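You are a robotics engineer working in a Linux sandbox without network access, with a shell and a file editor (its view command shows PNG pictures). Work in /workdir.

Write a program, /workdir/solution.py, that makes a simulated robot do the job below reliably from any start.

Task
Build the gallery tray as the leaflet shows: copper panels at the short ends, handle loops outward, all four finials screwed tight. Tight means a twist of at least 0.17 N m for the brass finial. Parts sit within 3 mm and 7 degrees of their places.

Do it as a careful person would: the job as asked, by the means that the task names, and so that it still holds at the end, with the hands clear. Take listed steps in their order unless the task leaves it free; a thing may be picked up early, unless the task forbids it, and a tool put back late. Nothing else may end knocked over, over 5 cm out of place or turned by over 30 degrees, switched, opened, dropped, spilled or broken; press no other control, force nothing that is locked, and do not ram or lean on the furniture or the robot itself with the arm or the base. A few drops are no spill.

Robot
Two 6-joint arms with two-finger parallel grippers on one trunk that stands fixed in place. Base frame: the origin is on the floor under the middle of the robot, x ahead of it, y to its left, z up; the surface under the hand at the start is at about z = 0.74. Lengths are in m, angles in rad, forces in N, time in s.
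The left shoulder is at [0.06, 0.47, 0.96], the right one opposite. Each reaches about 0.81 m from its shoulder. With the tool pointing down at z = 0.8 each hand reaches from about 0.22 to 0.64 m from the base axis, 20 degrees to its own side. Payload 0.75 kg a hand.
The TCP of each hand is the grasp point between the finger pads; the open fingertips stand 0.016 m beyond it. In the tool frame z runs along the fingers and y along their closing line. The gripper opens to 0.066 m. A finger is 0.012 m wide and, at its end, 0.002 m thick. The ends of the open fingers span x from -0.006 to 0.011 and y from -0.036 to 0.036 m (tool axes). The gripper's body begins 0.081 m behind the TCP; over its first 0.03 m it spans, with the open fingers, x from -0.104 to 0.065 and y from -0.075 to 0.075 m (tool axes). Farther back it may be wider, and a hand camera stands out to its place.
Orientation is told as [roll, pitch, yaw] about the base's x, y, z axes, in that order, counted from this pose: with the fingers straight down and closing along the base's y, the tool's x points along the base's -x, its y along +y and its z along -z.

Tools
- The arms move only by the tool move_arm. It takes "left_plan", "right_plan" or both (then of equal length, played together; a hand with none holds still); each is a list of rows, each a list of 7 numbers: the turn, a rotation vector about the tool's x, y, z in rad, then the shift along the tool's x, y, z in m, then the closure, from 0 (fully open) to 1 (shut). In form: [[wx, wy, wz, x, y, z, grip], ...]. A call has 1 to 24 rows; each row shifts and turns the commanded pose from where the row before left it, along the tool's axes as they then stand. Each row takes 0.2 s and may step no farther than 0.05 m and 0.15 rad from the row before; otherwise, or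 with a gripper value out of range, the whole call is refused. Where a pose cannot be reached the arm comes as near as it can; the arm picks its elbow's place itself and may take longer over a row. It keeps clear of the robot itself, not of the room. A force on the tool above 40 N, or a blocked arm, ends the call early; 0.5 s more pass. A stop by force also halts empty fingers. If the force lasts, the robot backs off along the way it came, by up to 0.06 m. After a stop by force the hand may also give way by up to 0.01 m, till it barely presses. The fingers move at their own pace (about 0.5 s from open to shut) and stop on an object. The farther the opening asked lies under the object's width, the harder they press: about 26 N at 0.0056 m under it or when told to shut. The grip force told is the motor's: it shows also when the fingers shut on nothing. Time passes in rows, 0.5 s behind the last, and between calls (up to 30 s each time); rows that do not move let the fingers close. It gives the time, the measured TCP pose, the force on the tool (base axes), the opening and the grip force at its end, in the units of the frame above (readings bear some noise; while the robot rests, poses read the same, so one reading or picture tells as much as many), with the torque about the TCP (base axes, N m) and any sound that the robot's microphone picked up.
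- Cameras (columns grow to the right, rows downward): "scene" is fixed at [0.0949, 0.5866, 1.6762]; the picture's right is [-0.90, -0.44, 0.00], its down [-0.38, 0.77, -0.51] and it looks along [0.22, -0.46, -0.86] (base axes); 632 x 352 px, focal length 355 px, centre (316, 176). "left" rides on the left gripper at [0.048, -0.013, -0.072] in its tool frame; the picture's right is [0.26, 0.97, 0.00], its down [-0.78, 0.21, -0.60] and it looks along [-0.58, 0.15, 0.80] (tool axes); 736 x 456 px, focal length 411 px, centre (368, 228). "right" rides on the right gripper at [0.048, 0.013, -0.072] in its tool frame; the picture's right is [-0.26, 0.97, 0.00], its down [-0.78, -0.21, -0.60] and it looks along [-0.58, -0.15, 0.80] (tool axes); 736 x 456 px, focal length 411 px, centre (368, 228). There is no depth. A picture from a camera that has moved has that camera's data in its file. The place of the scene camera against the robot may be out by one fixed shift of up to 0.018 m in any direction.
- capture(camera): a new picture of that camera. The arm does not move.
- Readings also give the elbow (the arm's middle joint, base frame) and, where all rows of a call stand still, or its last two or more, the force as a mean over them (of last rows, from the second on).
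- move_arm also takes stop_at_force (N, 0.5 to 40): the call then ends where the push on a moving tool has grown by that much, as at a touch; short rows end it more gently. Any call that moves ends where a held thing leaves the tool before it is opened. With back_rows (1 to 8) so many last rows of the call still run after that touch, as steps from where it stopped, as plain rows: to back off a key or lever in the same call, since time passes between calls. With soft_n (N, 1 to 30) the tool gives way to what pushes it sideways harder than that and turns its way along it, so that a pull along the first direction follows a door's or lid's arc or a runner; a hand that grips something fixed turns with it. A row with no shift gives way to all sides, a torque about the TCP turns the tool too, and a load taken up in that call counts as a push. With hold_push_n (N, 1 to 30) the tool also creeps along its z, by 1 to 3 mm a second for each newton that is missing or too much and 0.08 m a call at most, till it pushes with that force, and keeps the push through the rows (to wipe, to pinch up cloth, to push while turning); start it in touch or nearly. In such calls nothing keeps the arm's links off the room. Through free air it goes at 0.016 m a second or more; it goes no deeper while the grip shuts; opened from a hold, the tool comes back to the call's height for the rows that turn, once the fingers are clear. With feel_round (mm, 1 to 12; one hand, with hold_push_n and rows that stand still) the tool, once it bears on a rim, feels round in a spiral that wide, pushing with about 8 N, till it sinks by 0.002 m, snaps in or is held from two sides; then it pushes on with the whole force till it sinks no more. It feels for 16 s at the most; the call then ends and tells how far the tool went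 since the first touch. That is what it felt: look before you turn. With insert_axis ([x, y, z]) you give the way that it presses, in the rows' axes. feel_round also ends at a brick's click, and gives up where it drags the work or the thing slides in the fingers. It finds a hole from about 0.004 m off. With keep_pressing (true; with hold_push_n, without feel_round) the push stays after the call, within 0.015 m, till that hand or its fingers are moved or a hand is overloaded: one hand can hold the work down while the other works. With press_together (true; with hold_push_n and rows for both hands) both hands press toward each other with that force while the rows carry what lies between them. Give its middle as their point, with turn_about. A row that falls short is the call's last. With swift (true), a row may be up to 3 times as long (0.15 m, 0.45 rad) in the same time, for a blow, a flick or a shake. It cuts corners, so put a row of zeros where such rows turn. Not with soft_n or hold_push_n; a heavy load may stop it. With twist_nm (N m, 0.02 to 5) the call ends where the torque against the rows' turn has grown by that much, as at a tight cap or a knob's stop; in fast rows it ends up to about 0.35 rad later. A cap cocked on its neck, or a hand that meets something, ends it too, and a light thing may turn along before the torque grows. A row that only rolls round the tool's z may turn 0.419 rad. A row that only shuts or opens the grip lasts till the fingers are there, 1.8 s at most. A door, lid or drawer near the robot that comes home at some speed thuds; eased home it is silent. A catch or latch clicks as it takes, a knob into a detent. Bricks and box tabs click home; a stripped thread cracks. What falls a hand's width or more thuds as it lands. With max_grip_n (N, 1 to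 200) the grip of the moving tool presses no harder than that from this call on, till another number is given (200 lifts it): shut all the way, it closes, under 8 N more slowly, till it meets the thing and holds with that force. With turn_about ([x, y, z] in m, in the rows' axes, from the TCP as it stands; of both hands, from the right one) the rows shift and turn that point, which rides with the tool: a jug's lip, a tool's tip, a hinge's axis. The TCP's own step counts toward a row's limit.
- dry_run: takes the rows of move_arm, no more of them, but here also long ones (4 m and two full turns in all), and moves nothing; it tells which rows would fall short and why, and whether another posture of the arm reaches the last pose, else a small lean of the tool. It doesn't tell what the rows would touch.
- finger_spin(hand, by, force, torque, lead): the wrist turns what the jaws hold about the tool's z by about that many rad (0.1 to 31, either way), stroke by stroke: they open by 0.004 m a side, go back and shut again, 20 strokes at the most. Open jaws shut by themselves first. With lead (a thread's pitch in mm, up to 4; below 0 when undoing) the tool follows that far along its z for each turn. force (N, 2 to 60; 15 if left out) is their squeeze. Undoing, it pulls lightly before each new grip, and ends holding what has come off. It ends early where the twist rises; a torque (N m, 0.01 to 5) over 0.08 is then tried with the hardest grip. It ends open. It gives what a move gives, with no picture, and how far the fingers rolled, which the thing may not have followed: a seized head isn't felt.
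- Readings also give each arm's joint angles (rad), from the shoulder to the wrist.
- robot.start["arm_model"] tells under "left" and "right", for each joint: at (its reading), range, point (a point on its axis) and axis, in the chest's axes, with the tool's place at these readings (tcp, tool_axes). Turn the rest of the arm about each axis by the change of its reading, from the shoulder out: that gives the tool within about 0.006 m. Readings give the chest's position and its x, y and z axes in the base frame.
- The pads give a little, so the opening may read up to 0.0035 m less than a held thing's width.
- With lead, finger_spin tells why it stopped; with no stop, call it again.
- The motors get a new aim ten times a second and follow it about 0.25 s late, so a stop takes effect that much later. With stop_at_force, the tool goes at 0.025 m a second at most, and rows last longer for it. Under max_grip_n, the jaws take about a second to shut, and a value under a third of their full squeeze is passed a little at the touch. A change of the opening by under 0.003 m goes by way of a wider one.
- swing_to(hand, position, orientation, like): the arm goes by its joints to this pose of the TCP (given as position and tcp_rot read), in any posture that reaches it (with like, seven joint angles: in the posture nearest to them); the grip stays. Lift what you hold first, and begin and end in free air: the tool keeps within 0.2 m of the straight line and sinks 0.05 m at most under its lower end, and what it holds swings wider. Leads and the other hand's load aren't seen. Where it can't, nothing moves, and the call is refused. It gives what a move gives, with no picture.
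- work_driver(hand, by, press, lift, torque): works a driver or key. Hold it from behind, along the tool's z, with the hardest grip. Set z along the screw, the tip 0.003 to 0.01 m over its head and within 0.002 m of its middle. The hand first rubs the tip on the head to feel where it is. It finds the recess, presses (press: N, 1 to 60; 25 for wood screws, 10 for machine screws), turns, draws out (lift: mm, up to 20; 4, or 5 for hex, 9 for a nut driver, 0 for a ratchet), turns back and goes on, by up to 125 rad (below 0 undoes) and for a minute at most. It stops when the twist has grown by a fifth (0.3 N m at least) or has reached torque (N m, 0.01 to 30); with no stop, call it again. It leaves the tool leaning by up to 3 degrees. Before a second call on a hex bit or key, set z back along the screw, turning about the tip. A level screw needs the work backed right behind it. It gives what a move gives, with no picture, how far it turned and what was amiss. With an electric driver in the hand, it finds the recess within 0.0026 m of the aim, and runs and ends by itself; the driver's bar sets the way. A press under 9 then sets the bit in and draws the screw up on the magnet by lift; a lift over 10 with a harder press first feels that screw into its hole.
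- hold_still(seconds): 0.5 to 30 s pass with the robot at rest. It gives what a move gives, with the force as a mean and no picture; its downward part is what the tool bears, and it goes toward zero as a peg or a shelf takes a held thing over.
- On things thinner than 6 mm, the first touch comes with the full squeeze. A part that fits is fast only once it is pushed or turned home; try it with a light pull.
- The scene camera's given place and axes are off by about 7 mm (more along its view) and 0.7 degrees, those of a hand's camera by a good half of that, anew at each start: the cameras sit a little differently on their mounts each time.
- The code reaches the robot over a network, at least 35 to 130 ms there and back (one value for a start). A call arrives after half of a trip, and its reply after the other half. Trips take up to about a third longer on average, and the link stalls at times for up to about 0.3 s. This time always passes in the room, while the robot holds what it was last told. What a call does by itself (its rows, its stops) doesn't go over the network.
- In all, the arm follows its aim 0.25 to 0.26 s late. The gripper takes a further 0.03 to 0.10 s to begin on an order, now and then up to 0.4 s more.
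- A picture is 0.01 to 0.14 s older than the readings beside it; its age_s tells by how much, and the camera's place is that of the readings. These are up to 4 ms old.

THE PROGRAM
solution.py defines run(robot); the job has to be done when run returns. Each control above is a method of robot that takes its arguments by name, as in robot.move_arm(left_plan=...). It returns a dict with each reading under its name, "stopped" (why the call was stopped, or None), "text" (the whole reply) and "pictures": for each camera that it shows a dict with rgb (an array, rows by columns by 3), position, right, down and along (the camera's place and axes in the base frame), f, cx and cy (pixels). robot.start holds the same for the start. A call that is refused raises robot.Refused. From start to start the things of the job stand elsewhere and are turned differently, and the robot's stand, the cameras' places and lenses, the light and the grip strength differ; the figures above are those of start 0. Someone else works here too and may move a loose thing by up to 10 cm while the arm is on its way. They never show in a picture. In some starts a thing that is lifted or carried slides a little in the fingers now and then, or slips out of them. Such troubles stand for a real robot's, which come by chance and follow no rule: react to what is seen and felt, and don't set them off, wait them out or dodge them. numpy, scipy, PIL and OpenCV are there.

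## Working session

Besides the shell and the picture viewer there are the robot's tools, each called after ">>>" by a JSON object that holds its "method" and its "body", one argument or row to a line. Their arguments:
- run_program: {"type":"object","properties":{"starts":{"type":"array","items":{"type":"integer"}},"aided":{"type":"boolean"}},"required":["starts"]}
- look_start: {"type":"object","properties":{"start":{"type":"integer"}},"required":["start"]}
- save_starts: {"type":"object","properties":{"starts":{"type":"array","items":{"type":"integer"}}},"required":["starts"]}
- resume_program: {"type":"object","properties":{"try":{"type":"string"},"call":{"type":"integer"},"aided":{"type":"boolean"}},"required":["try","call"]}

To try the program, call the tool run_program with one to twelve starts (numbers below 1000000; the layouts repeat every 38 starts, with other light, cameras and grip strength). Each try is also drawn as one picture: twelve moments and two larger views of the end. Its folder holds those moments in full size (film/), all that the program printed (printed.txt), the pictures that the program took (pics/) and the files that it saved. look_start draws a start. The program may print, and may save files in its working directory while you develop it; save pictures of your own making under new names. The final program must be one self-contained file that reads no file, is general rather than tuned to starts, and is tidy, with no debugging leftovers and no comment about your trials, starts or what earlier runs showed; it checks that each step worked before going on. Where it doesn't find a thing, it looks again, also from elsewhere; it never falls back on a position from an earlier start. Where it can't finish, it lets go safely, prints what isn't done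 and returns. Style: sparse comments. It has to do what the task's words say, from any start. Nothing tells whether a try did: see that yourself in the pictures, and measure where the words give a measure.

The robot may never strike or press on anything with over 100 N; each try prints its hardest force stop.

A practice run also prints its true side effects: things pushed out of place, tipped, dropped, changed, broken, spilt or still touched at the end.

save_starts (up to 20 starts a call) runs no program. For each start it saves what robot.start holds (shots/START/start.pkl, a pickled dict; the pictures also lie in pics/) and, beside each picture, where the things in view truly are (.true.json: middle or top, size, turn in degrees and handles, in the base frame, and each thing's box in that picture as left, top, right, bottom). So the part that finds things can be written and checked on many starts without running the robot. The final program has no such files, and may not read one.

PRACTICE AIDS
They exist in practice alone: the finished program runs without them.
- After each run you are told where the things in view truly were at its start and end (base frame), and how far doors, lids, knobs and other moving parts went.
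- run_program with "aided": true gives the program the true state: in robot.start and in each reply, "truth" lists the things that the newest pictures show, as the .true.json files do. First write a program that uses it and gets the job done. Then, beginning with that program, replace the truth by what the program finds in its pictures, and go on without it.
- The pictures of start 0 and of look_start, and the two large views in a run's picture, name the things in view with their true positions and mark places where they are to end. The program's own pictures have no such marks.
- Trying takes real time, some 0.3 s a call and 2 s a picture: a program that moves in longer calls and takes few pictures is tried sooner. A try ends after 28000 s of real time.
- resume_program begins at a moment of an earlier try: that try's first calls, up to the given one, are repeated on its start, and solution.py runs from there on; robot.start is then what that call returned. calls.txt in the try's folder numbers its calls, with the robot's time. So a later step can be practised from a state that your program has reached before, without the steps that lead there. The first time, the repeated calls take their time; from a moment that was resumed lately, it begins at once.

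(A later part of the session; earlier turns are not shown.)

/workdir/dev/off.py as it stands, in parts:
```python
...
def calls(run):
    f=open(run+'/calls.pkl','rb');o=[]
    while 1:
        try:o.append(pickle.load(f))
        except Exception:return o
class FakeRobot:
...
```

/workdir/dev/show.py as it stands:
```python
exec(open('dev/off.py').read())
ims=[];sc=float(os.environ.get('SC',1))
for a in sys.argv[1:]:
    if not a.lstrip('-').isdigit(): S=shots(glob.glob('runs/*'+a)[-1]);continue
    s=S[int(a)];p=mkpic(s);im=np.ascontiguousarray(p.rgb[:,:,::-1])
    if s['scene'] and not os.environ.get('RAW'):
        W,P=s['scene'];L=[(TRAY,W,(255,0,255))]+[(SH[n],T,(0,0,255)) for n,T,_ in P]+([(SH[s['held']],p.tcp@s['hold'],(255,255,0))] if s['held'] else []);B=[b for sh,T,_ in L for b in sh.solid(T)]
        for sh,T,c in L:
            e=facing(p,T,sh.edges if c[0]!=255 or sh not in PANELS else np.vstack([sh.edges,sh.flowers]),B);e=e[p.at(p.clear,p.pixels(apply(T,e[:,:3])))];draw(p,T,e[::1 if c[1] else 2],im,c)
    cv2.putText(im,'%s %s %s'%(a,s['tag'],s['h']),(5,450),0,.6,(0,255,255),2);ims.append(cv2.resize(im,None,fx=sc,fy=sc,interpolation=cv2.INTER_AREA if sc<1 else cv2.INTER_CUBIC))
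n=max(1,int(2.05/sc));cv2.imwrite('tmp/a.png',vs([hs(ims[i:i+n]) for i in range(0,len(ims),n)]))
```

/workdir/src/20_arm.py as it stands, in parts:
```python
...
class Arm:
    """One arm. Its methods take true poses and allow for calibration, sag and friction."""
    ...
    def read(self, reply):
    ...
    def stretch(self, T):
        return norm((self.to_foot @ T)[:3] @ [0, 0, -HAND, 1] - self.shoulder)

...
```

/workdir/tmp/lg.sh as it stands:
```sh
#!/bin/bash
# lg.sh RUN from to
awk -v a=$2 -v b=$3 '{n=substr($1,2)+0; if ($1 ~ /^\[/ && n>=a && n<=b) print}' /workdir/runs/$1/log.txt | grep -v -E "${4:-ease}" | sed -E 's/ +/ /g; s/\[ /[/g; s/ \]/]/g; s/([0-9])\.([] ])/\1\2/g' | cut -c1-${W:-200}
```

```bash
cd /workdir; export OMP_NUM_THREADS=1; W=130 tmp/lg.sh 020_start20 353 361 "xxx"; W=100 tmp/lg.sh 020_start20 100 130 | head -8;  SC=0.68 python3 dev/show.py 020_start20 44 45 46 104 123 124; cat > tmp/cl.py <<'E'
exec(open('dev/off.py').read())
C=calls('runs/'+sys.argv[1])
for i in range(int(sys.argv[2]),int(sys.argv[3])+1):
    k,kw,r=C[i];h='left' if 'left_plan' in kw or 'left' in kw.values() else 'right'
    if isinstance(r,dict) and h+'_position' in r:
        a=Arm(FakeRobot(C[0]),h);a.read(r);print(i,k[:5],h[0],len(kw.get(h+'_plan',[])),np.array(r[h+'_position'])*1e3,a.q,a.stretch(a.tcp).round(3),r[h+'_ft_force'],round(a.gap*1e3,1),r.get('heard') or '',(r['stopped'] or '')[:60])
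E
python3 tmp/cl.py 020_start20 355 361
```

```text
[353 619s p123] ease [0.2 0.4 -0.8] [0.1 3 -3.3 1 3.9 2.1] [0 -3.2 2.7 3 -2.3 -1.1]
[354 623s p123] thread 47.5 -10.8 [-1.1 -0.1] [-0.6 2.2 -0.9]
[355 627s p123] thread 38 -8.85 [-0.8 0.1] [0.6 0.3 0.5]
[356 628s p123] sink 22 22.8 [-0.7 -0.1] [0 -0.4 0.2]
[357 630s p123] sink 9 17.2 [1 -1.1] [-3.1 2.8 8.6]
[359 633s p123] ease [-0.3 -0.8 2] [-1.5 -5.9 6.5 4 -6.6 -5.1] [0.6 -1.1 0.5 1.6 -0 0.7]
[360 634s p123] ease [0.8 -0.5 1.2] [1 -3 3.1 0.7 -7.3 0.4] [0.2 -0.1 -0.6 1.4 2.5 0.6]
[360 634s p123] TROUBLE the post is not in the fingers
[100 185s p43] reply move_arm {'stopped': 'stopped in row 13 (left hand): the held thing left the to
[100 185s p43] TROUBLE stopped in row 13 (left hand): the held thing left the tool; the commanded po
[104 189s p44] sighted 0.604 1 [449.4 85.9 750.1] 1
[110 199s p47] sighted 0.613 0.664 [501.7 -156.5 749.9] 3.5e-10
[116 214s p49] sighted 0.627 1 [415.2 266.6 740.1] 1
[121 225s p51] sighted 0.679 1 [449.3 85.5 750] 1
[124 232s p52] sighted 0.523 1 [466.9 103.5 760] 9.43e-07
[130 240s p55] sighted 0.676 1 [276.4 217.2 739.9] 1
355 move_ l 17 [470.1  11.2 815.7] [-0.99  0.92  1.01  0.56  0.99  1.96] 0.557 [0.6, 0.3, 0.5] 19.6  
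356 move_ l 2 [470.2  10.9 809.4] [-0.98  0.93  1.01  0.56  0.98  1.96] 0.557 [0.0, -0.4, 0.2] 19.6  
357 move_ l 4 [472.    9.9 803.7] [-0.98  0.95  1.01  0.57  0.96  1.94] 0.557 [-3.1, 2.8, 8.6] 11.2  
358 move_ l 9 [469.7  11.9 857.7] [-0.98  0.86  0.98  0.53  1.07  2.02] 0.56 [0.6, 0.3, -3.0] 11.2  
359 move_ l 2 [470.3  10.5 853.8] [-0.98  0.87  0.99  0.53  1.05  2.  ] 0.559 [0.8, -0.9, -0.2] 11.2  
360 move_ l 1 [471.4  10.7 847. ] [-0.98  0.88  0.99  0.53  1.04  2.  ] 0.559 [0.1, 0.6, 0.0] 11.2  
361 move_ l 1 [472.   11.5 845.1] [-0.98  0.88  0.98  0.53  1.04  2.01] 0.56 [-1.7, 3.2, 0.7] 36.0  
```

View /workdir/tmp/a.png

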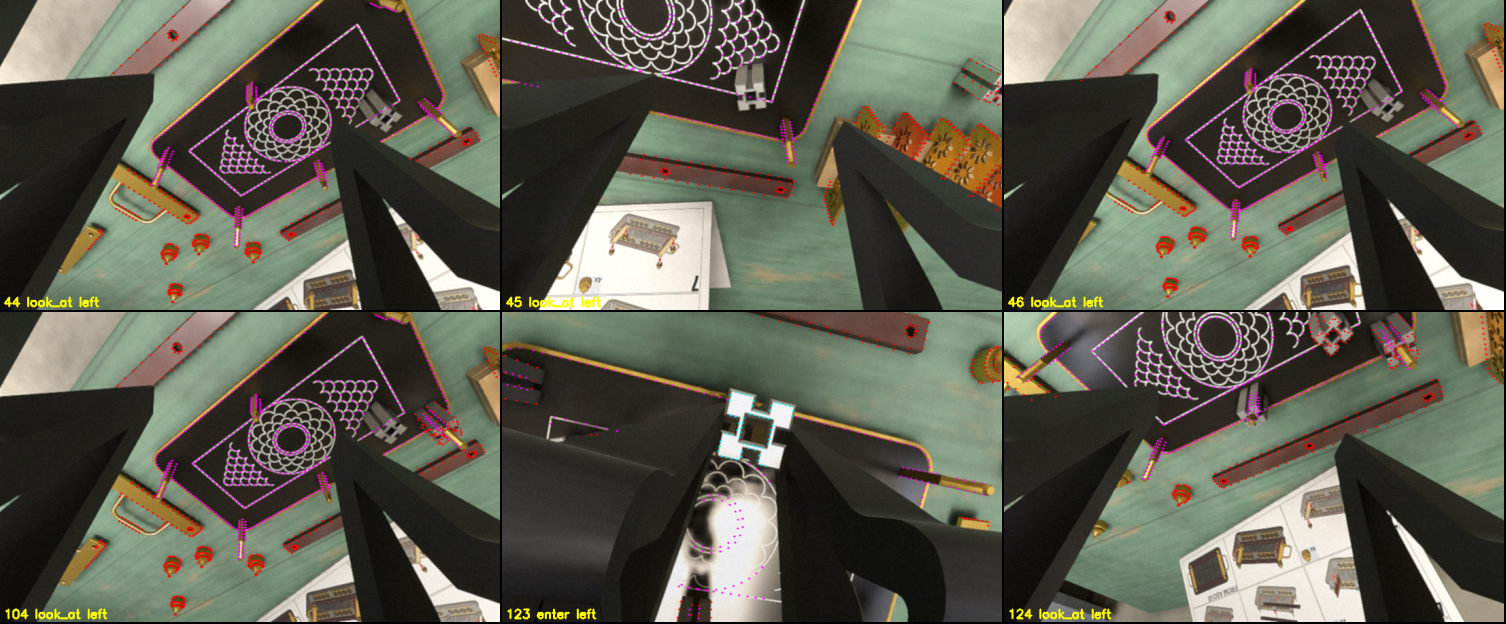

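```bash
cd /workdir; export OMP_NUM_THREADS=1; W=110 tmp/lg.sh 020_start98 160 454 "ease|sink|tray|gap|load|sighted|drag| part |reply|out of reach" | head -48; echo; W=110 tmp/lg.sh 020_start101 290 660 "ease|sink|tray|gap|load|sighted|drag| part |reply|at grasp|taken|seated" | head -42
```

```text
[167 305s p74] at grasp [-0 1.8 -1.3 0 0.8 1.5]
[169 309s p74] TROUBLE the post is not in the fingers
[174 314s p76] found 1.68 [495 580.8 749.6] -1.24e-05
[174 314s p76] MOVE post 0.359 left [529.3 371.3 760] [425.9 108.6 750] 0 0 
[183 326s p78] at grasp [0.1 -0.4 -7.2 -0.8 0.6 -0.5]
[192 341s p80] thread 47.5 -10.3 [-0.1 -0.7] [1 0.7 0]
[193 345s p80] thread 38 -11.2 [-0.1 0] [0.3 1.1 0.7]
[196 348s p80] seated 0.00177 [0.1 0] [-2.5 3 9.2]
[200 353s p81] MOVE post 0.489 left [282.8 369.4 759.9] [300.9 110.3 750.1] -10 4 
[209 364s p83] at grasp [-1.4 1 -4.5 -0.2 0.3 0.9]
[218 378s p85] thread 47.5 -8.64 [-0.7 -0] [-0.1 -1.2 0.4]
[219 382s p85] thread 38 -8.33 [-0.4 0.6] [1.1 -1.1 -0.6]
[222 386s p85] seated -0.21 [-0.1 0.3] [-0.6 -0.6 7.8]
[226 392s p86] MOVE post 0.527 left [231 556.6 759.9] [427.3 233.9 750.1] -10 4 
[235 404s p88] at grasp [3.5 -2 -6.3 1 0.4 1.7]
[244 418s p90] thread 65 -9.71 [-0.5 0.4] [0.1 0 1.2]
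[245 423s p90] thread 38 -8.36 [-0.7 0.4] [1.1 -0.3 0.4]
[248 427s p90] seated 0.771 [-0.6 0.3] [2 -0.2 0.4]
[252 431s p91] MOVE post 0.588 left [331.4 412.2 760] [299.4 -14.9 749.8] 0 0 
[261 442s p93] at grasp [-2.5 3.7 0.4 0.2 -0.5 -0.6]
[263 445s p93] TROUBLE the post is not in the fingers
[268 451s p95] found 1.62 [333.6 410.7 760] 1
[268 451s p95] MOVE post 0.814 left [333.6 410.7 760] [299.4 -14.9 749.8] 0 0 
[277 462s p97] at grasp [-0.4 1.5 6.8 1.5 -1.3 0.2]
[286 477s p99] thread 65 -8.91 [-0.5 0.7] [-0.4 1 0.3]
[287 482s p99] thread 38 -9.21 [-0.9 0.6] [0.1 -0.2 0.8]
[290 485s p99] seated -0.583 [-0.1 0.2] [-0.8 0.7 4.4]
[294 491s p100] MOVE post 1.19 left [205.9 504.7 760] [301.6 235.7 750.5] -30 9 
[303 504s p102] at grasp [-1.2 15.6 5.6 17.4 -1 -17.7]
[304 504s p102] TROUBLE the fingers do not get down to the post
[305 506s p102] MOVE post 1.18 left [206.1 504.4 759.9] [301.6 235.7 750.5] -30 9 
[314 517s p104] at grasp [1.5 19.6 -1.2 18.3 -1 -20.2]
[315 518s p104] TROUBLE the fingers do not get down to the post
[316 520s p104] MOVE post 1.19 left [206 504.6 759.9] [301.6 235.7 750.5] -30 9 
[321 527s p105] TROUBLE the left arm fell short
[323 529s p105] MOVE post 1.18 left [206.1 504.5 759.9] [301.6 235.7 750.5] -30 9 
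[332 539s p107] at grasp [-2 10.6 1.1 16.6 -1.3 -21]
[333 540s p107] TROUBLE the fingers do not get down to the post
[334 542s p107] MOVE post 1.17 left [206.1 504.6 759.8] [301.6 235.7 750.5] -30 9 
[343 553s p109] at grasp [2 2.3 -0.4 1.8 -0.6 1.1]
[352 567s p111] thread 65 -1.83 [0 0.3] [-1.3 0.1 21.2]
[358 576s p112] thread 65 -1.18 [0.7 -0.3] [-0.9 -1.3 19.1]
[364 586s p113] thread 65 -1.22 [-0.3 1.1] [-0.8 1.6 18.5]
[370 595s p114] thread 65 -1.4 [1.5 1.4] [-1.5 1.6 14.7]
[378 606s p116] thread 65 -1.3 [1 1.1] [-2.3 2.7 22.9]
[384 615s p117] thread 65 -1.22 [1.3 0.8] [-0.6 -1.2 21.2]
[390 624s p118] thread 65 -8.85 [0.8 4.7] [-0.6 3.8 2.7]
[391 629s p118] thread 38 -8.27 [0.5 8.1] [-1.4 6.2 4]

[290 460s p81] thread 40 -7.83 [-3.5 -1.7] [-2.2 1.3 4.4]
[299 473s p82] thread 40 -9 [-1.5 -2.2] [1.3 0 -0.1]
[307 485s p83] thread 40 -8.53 [-0.6 -0.8] [0.9 -0.8 0.8]
[316 498s p84] thread 40 -6.89 [-3.9 -5.7] [0.3 -2.3 3.3]
[328 515s p86] thread 40 -8.68 [-4 -4.2] [-0.9 -1.8 1.9]
[337 528s p87] thread 40 -9.73 [-2.4 -1.8] [-0.2 -0.5 0.5]
[346 542s p88] thread 40 -4.81 [-0.3 -5.6] [2.5 -4.8 3.3]
[358 559s p90] thread 40 -8.55 [-4.6 -3.8] [-1.4 -1.2 2.1]
[362 565s p90] TROUBLE the brass panel does not go in
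[370 578s p92] thread 10 -9.46 [-2.2 0.2] [-3.5 1.3 6.5]
[373 582s p92] MOVE brass panel 7.6 left [523.3 340.9 771.5] [484.1 64.1 750] 10 -16 RELAY 
[392 606s p97] thread 40 -9.86 [0.4 1.2] [-0.2 -0.1 1.5]
[396 611s p97] MOVE brass panel 4.12 left [484.4 64.2 769.4] [545.5 0.3 749.9] 38 -20 
[420 645s p103] thread 40 -10.7 [-0.5 0.3] [-1.8 1.2 -0.1]
[427 653s p104] MOVE brass panel 0.748 left [529.9 376 771.5] [548.3 125.4 750.2] -20 7 
[446 681s p109] thread 40 -10.1 [-0.9 0.9] [-1.2 0.9 0.6]
[453 691s p110] MOVE brass panel 0.463 left [511.8 269.6 771.5] [420 3.3 750.2] 10 -16 
[472 716s p115] thread 40 -11.2 [-0.4 1.4] [-1.3 2.3 0.3]
[479 724s p116] MOVE brass panel 0.166 left [542.7 446.8 771.5] [423.4 128.4 750.2] 0 0 
[498 750s p121] thread 40 -9.9 [0.1 0.4] [1.2 0.3 0.3]
[507 761s p123] PULL [-15 0.3 0] post 0.343 left
[523 778s p124] pulled [-6.6 5.7 4.5] 6.33
[526 782s p125] MOVE copper panel 8.38 left [536.4 411.8 771.3] [478.6 67.1 750.3] 10 -1 RELAY 
[545 808s p130] thread 40 -6.83 [-0.4 1.2] [-2.4 1.7 4.5]
[553 820s p131] thread 40 -8.94 [0.8 1.3] [0.2 0 5.6]
[561 832s p132] thread 40 -9.6 [-1 1.4] [-3.4 2.6 2.8]
[569 844s p133] thread 40 -5.58 [0.6 1.4] [-1.1 2.5 4.4]
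[581 860s p135] thread 40 1.14 [-1.2 -3.8] [0.1 -2.8 12.9]
[586 865s p136] TROUBLE the left arm fell short
[587 866s p136] TROUBLE the left arm fell short
[596 880s p138] thread 10 11 [10.5 -1.4] [-6.5 0 28.2]
[602 889s p139] thread 10 7.09 [6 -1.3] [-7.1 0.6 28]
[608 898s p140] thread 10 6.17 [3.1 -0] [-10.1 1.5 27]
[615 908s p141] thread 10 6.15 [4.5 -0.7] [-8.7 1.8 25.3]
[624 921s p143] thread 10 6.06 [3.7 -0.8] [-6.5 1.5 24]
[630 930s p144] thread 10 5.63 [5 -0.3] [-8 2.5 23.1]
[636 939s p145] thread 10 5.8 [4.9 -0.1] [-9.6 0.6 22.2]
[645 952s p147] thread 10 5.46 [3.6 -0.5] [-7.3 1.9 24.8]
[646 953s p147] TROUBLE the copper panel does not go in
[654 965s p149] thread 10 5.38 [3.5 0.5] [-7.8 0.8 23.5]
[660 974s p150] thread 10 5.38 [2.5 -0.3] [-9.4 2.4 24.8]
```

```bash
cd /workdir; export OMP_NUM_THREADS=1; python3 tmp/cl.py 020_start98 299 304; python3 tmp/cl.py 020_start98 341 347;  W=120 tmp/lg.sh 020_start98 343 357 "ease"; echo; W=120 tmp/lg.sh 020_start101 276 303 "ease"; python3 tmp/cl.py 020_start101 290 294; W=120 tmp/lg.sh 020_start101 517 522 "ease"; W=120 tmp/lg.sh 020_start101 536 586 "ease|tray" | head -30
```

```text
299 move_ l 3 [210.7 497.2 843.4] [-0.1   0.01  2.51  0.23  1.12  0.3 ] 0.245 [1.0, 0.1, 1.4] 36.0  
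300 move_ l 1 [207.1 499.4 831.5] [-0.09  0.05  2.53  0.25  1.07  0.29] 0.24 [0.0, 0.0, 1.1] 36.0  
302 move_ l 1 [207.9 500.2 825.3] [-0.09  0.07  2.53  0.25  1.04  0.27] 0.239 [-0.1, -0.4, 1.5] 36.0  
303 move_ l 5 [206.6 500.4 798.5] [-0.09  0.18  2.54  0.27  0.93  0.23] 0.236 [-0.6, 1.2, 1.1] 36.0  
304 move_ l 1 [206.9 501.2 794. ] [-0.08  0.2   2.54  0.28  0.91  0.23] 0.236 [-0.1, -0.2, 0.7] 36.0  
342 move_ l 1 [211.7 499.1 800.2] [-0.08  0.17  2.53  0.26  0.93  0.24] 0.239 [0.7, 0.2, 1.1] 36.0  
343 move_ l 5 [210.1 499.1 774.2] [-0.08  0.28  2.53  0.29  0.83  0.2 ] 0.238 [-0.3, 0.1, 2.0] 36.0  
344 move_ l 1 [209.7 499.5 773.8] [-0.08  0.28  2.53  0.29  0.83  0.19] 0.238 [0.1, -0.7, 2.6] 19.5  
345 move_ l 9 [213.7 496.  878.2] [-0.09 -0.11  2.47  0.21  1.26  0.33] 0.256 [-0.6, -0.6, -2.2] 19.5  
346 move_ l 9 [294.9 228.4 876.9] [-0.96  0.38  1.78  0.27  1.44  0.5 ] 0.426 [-1.3, 3.0, -1.2] 19.5  
[343 553s p109] at grasp [2 2.3 -0.4 1.8 -0.6 1.1]
[344 554s p109] gap 19.5 [2.1 4.3 -0.4 2.1 -0.5 1.7]
[347 559s p110] load 34 0.557 [-0.6 -42 4.9 -0.6 0.1 0.1] [9 45 7.8 0.5 0.2 0.6]
[347 559s p110] tray 188 0.783 [-0.1 0.1 1.7 -0.1 0.1 0.1] [1 0.9 1.3 0.1 0.1 0.2]
[350 561s p111] load 37 0.607 [-0 -43.9 0.7 -0.4 -0 -0.3] [8.9 40.5 7.6 0.4 0.2 0.6]
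[350 561s p111] tray 145 0.751 [-0 0.2 0.3 -0.1 0 0] [1 0.9 1.4 0.1 0.1 0.2]
[352 567s p111] thread 65 -1.83 [0 0.3] [-1.3 0.1 21.2]
[356 571s p112] load 39 0.65 [-0.3 -18.9 1.3 0 0 -0.4] [8.8 38.4 7.7 0.3 0.2 0.6]
[356 571s p112] tray 138 0.807 [-0 0.2 0.7 0 -0.1 0.1] [1 0.9 1.4 0.1 0.1 0.3]

[277 441s p78] part 58 0.773 0.935 [-0 -0 -1.1 0 0.2 -0]
[279 444s p78] at grasp [-1.8 2.9 2.2 -0.2 -0.1 -0.7]
[280 445s p78] gap 2.2 [0.3 -0 1.2 -0.1 -0.3 1]
[281 445s p79] taken 0.216 [-0 0 -0 8.8 -0 4]
[284 450s p80] load 0.183 [0 195 0 6.6 0 -4.9]
[284 450s p80] tray 305 0.829 [0.3 0.1 2 0.1 0.1 0] [0.9 0.9 0.9 0.1 0.1 0.2]
[287 453s p81] load 0.259 [0 90 0 -2.6 -0 -3.4]
[287 453s p81] tray 253 0.846 [0.6 -0.3 -0.6 -0 -0.2 0.2] [0.8 0.8 0.7 0.1 0.1 0.1]
[290 460s p81] thread 40 -7.83 [-3.5 -1.7] [-2.2 1.3 4.4]
[291 461s p81] sink 24 26.6 [-2.3 -1.7] [-2.8 3.2 6]
[292 462s p81] sink 11 17.7 [-0.4 -1.1] [-5.5 5.3 13.6]
[293 464s p81] sink -2 11.9 [-0.1 -1.8] [-11 10.1 26.7]
[297 468s p82] load 0.254 [0 -30 -0 3.8 0 2.6]
[297 468s p82] tray 267 0.832 [0.5 -0.2 0.2 -0.1 -0.1 0.3] [0.9 0.9 0.8 0.1 0.1 0.2]
[299 473s p82] thread 40 -9 [-1.5 -2.2] [1.3 0 -0.1]
[300 474s p82] sink 24 24.7 [-1.1 -2.4] [1.2 -1.9 0.9]
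[301 476s p82] sink 11 19.3 [-0.9 -4.3] [-2.1 2.4 14.5]
290 move_ l 18 [430.5 115.5 821.1] [-0.74  0.66  1.4  -0.08  1.    0.96] 0.5 [-2.2, 1.3, 4.4] 2.2  
291 move_ l 2 [431.7 115.5 815.6] [-0.74  0.67  1.4  -0.07  0.99  0.96] 0.499 [-2.8, 3.2, 6.0] 2.2  
292 move_ l 4 [433.6 116.1 806.7] [-0.73  0.69  1.4  -0.07  0.97  0.97] 0.5 [-5.5, 5.3, 13.6] 2.2  
293 move_ l 4 [433.9 115.4 800.9] [-0.73  0.69  1.41 -0.08  0.94  0.97] 0.498 [-11.0, 10.1, 26.7] 2.3  
294 move_ l 9 [433.3 116.8 855.9] [-0.73  0.61  1.37 -0.07  1.08  0.94] 0.505 [-0.2, -0.4, -3.7] 2.2  
[517 773s p124] drag [2.7 0.7 -0.5] [-0.9 0.7 -2.7 0.6 1.2 -1.4] [4.9 -3.2 -2.1]
[518 773s p124] drag [5.5 1.1 -0.3] [-3 -0.4 -1.5 -1.2 3.9 1.2] [8.9 -8 -4.3]
[519 774s p124] drag [6.7 2.3 1] [-7.4 -2.4 1.8 -4.1 8.8 1.9] [10.8 -7 -3.6]
[520 775s p124] drag [6.9 4.6 2.6] [-13.4 -4.6 8.5 -7.8 8.1 0.2] [11.1 -7.2 -3.6]
[521 776s p124] drag [8.7 4.8 3.2] [-21.4 -0.8 6.7 -11.2 10.9 -1.7] [11.7 -5.3 -2.4]
[536 794s p127] gap 2.2 [-2.5 3.1 1 0.9 0.3 1.2]
[537 794s p128] taken 0.19 [-0 -0 -0 9.6 0 2.8]
[540 799s p129] load 0.247 [-0 -90 -0 -0.3 0 4.7]
[543 802s p130] load 0.327 [-0 -120 -0 0.6 -0 4.2]
[545 808s p130] thread 40 -6.83 [-0.4 1.2] [-2.4 1.7 4.5]
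[546 809s p130] sink 24 27.9 [0.7 0.7] [-1.3 2.8 5.7]
[547 810s p130] sink 11 26.3 [0.8 -1.1] [-8.2 6.9 18.1]
[551 814s p131] load 0.266 [0 0 0 0.4 -0 3.6]
[553 820s p131] thread 40 -8.94 [0.8 1.3] [0.2 0 5.6]
[554 821s p131] sink 24 29.4 [0.7 -0.7] [-1.8 0.1 12.4]
[555 822s p131] sink 11 28.8 [0.8 -1.2] [-9.3 8.4 20.8]
[559 826s p132] load 0.237 [0 270 0 -7 0 -4.1]
[561 832s p132] thread 40 -9.6 [-1 1.4] [-3.4 2.6 2.8]
[562 833s p132] sink 24 29.4 [-0.9 0.2] [-6.8 4.4 9.1]
[563 834s p132] sink 11 28.4 [-0.6 -1.2] [-12.6 11.3 22.5]
[567 838s p133] load 0.198 [0 90 0 -2.2 0 -0.1]
[569 844s p133] thread 40 -5.58 [0.6 1.4] [-1.1 2.5 4.4]
[570 845s p133] sink 24 29.9 [1.3 1.2] [-2.7 3.5 6.9]
[571 846s p133] sink 11 27.8 [1.3 -1.2] [-9.1 7.6 21.9]
[575 851s p134] load 0.282 [0 -255 -0 3.6 0 15.7]
[579 855s p135] load 0.14 [0 -105 -0 13.3 0 9.3]
[581 860s p135] thread 40 1.14 [-1.2 -3.8] [0.1 -2.8 12.9]
[585 864s p136] load 0.167 [0 -15 0 6.7 0 10.7]
[586 865s p136] TROUBLE the left arm fell short
```

```bash
cd /workdir; export OMP_NUM_THREADS=1; SC=0.68 python3 dev/show.py 020_start101 79 81 128 130 020_start98 111 020_start101 124; python3 - <<'E'
exec(open('dev/off.py').read())
C=calls('runs/020_start98');print([l for l in C[303][2]['text'].split('\n') if not l.startswith(('left_','right_','chest','time'))],[k for k in C[303][2] if not k.startswith(('left_','right_'))])
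E
grep -h taken runs/020*/log.txt | awk '{printf "%.2f ",$5}'
```

```text
["left joints allow a turn about the tool's z of: [2.793, -3.142]"] ['stopped', 'text', 'time', "left joints allow a turn about the tool's z of", 'chest position', 'chest axes', 'truth', 'pictures']
0.57 0.58 0.49 0.50 0.54 0.52 0.49 0.51 0.56 0.57 0.60 0.57 0.66 0.49 0.41 0.51 0.45 0.44 0.18 0.48 0.55 0.39 0.39 0.56 0.47 0.22 0.19 0.19 0.14 0.20 0.17 0.19 0.27 0.28 0.33 0.30 0.33 0.32 0.44 0.43 0.40 0.39 0.40 0.42 0.40 0.46 0.16 0.59 0.22 0.33 0.34 0.56 0.38 0.46 0.15 0.24 0.50 
```

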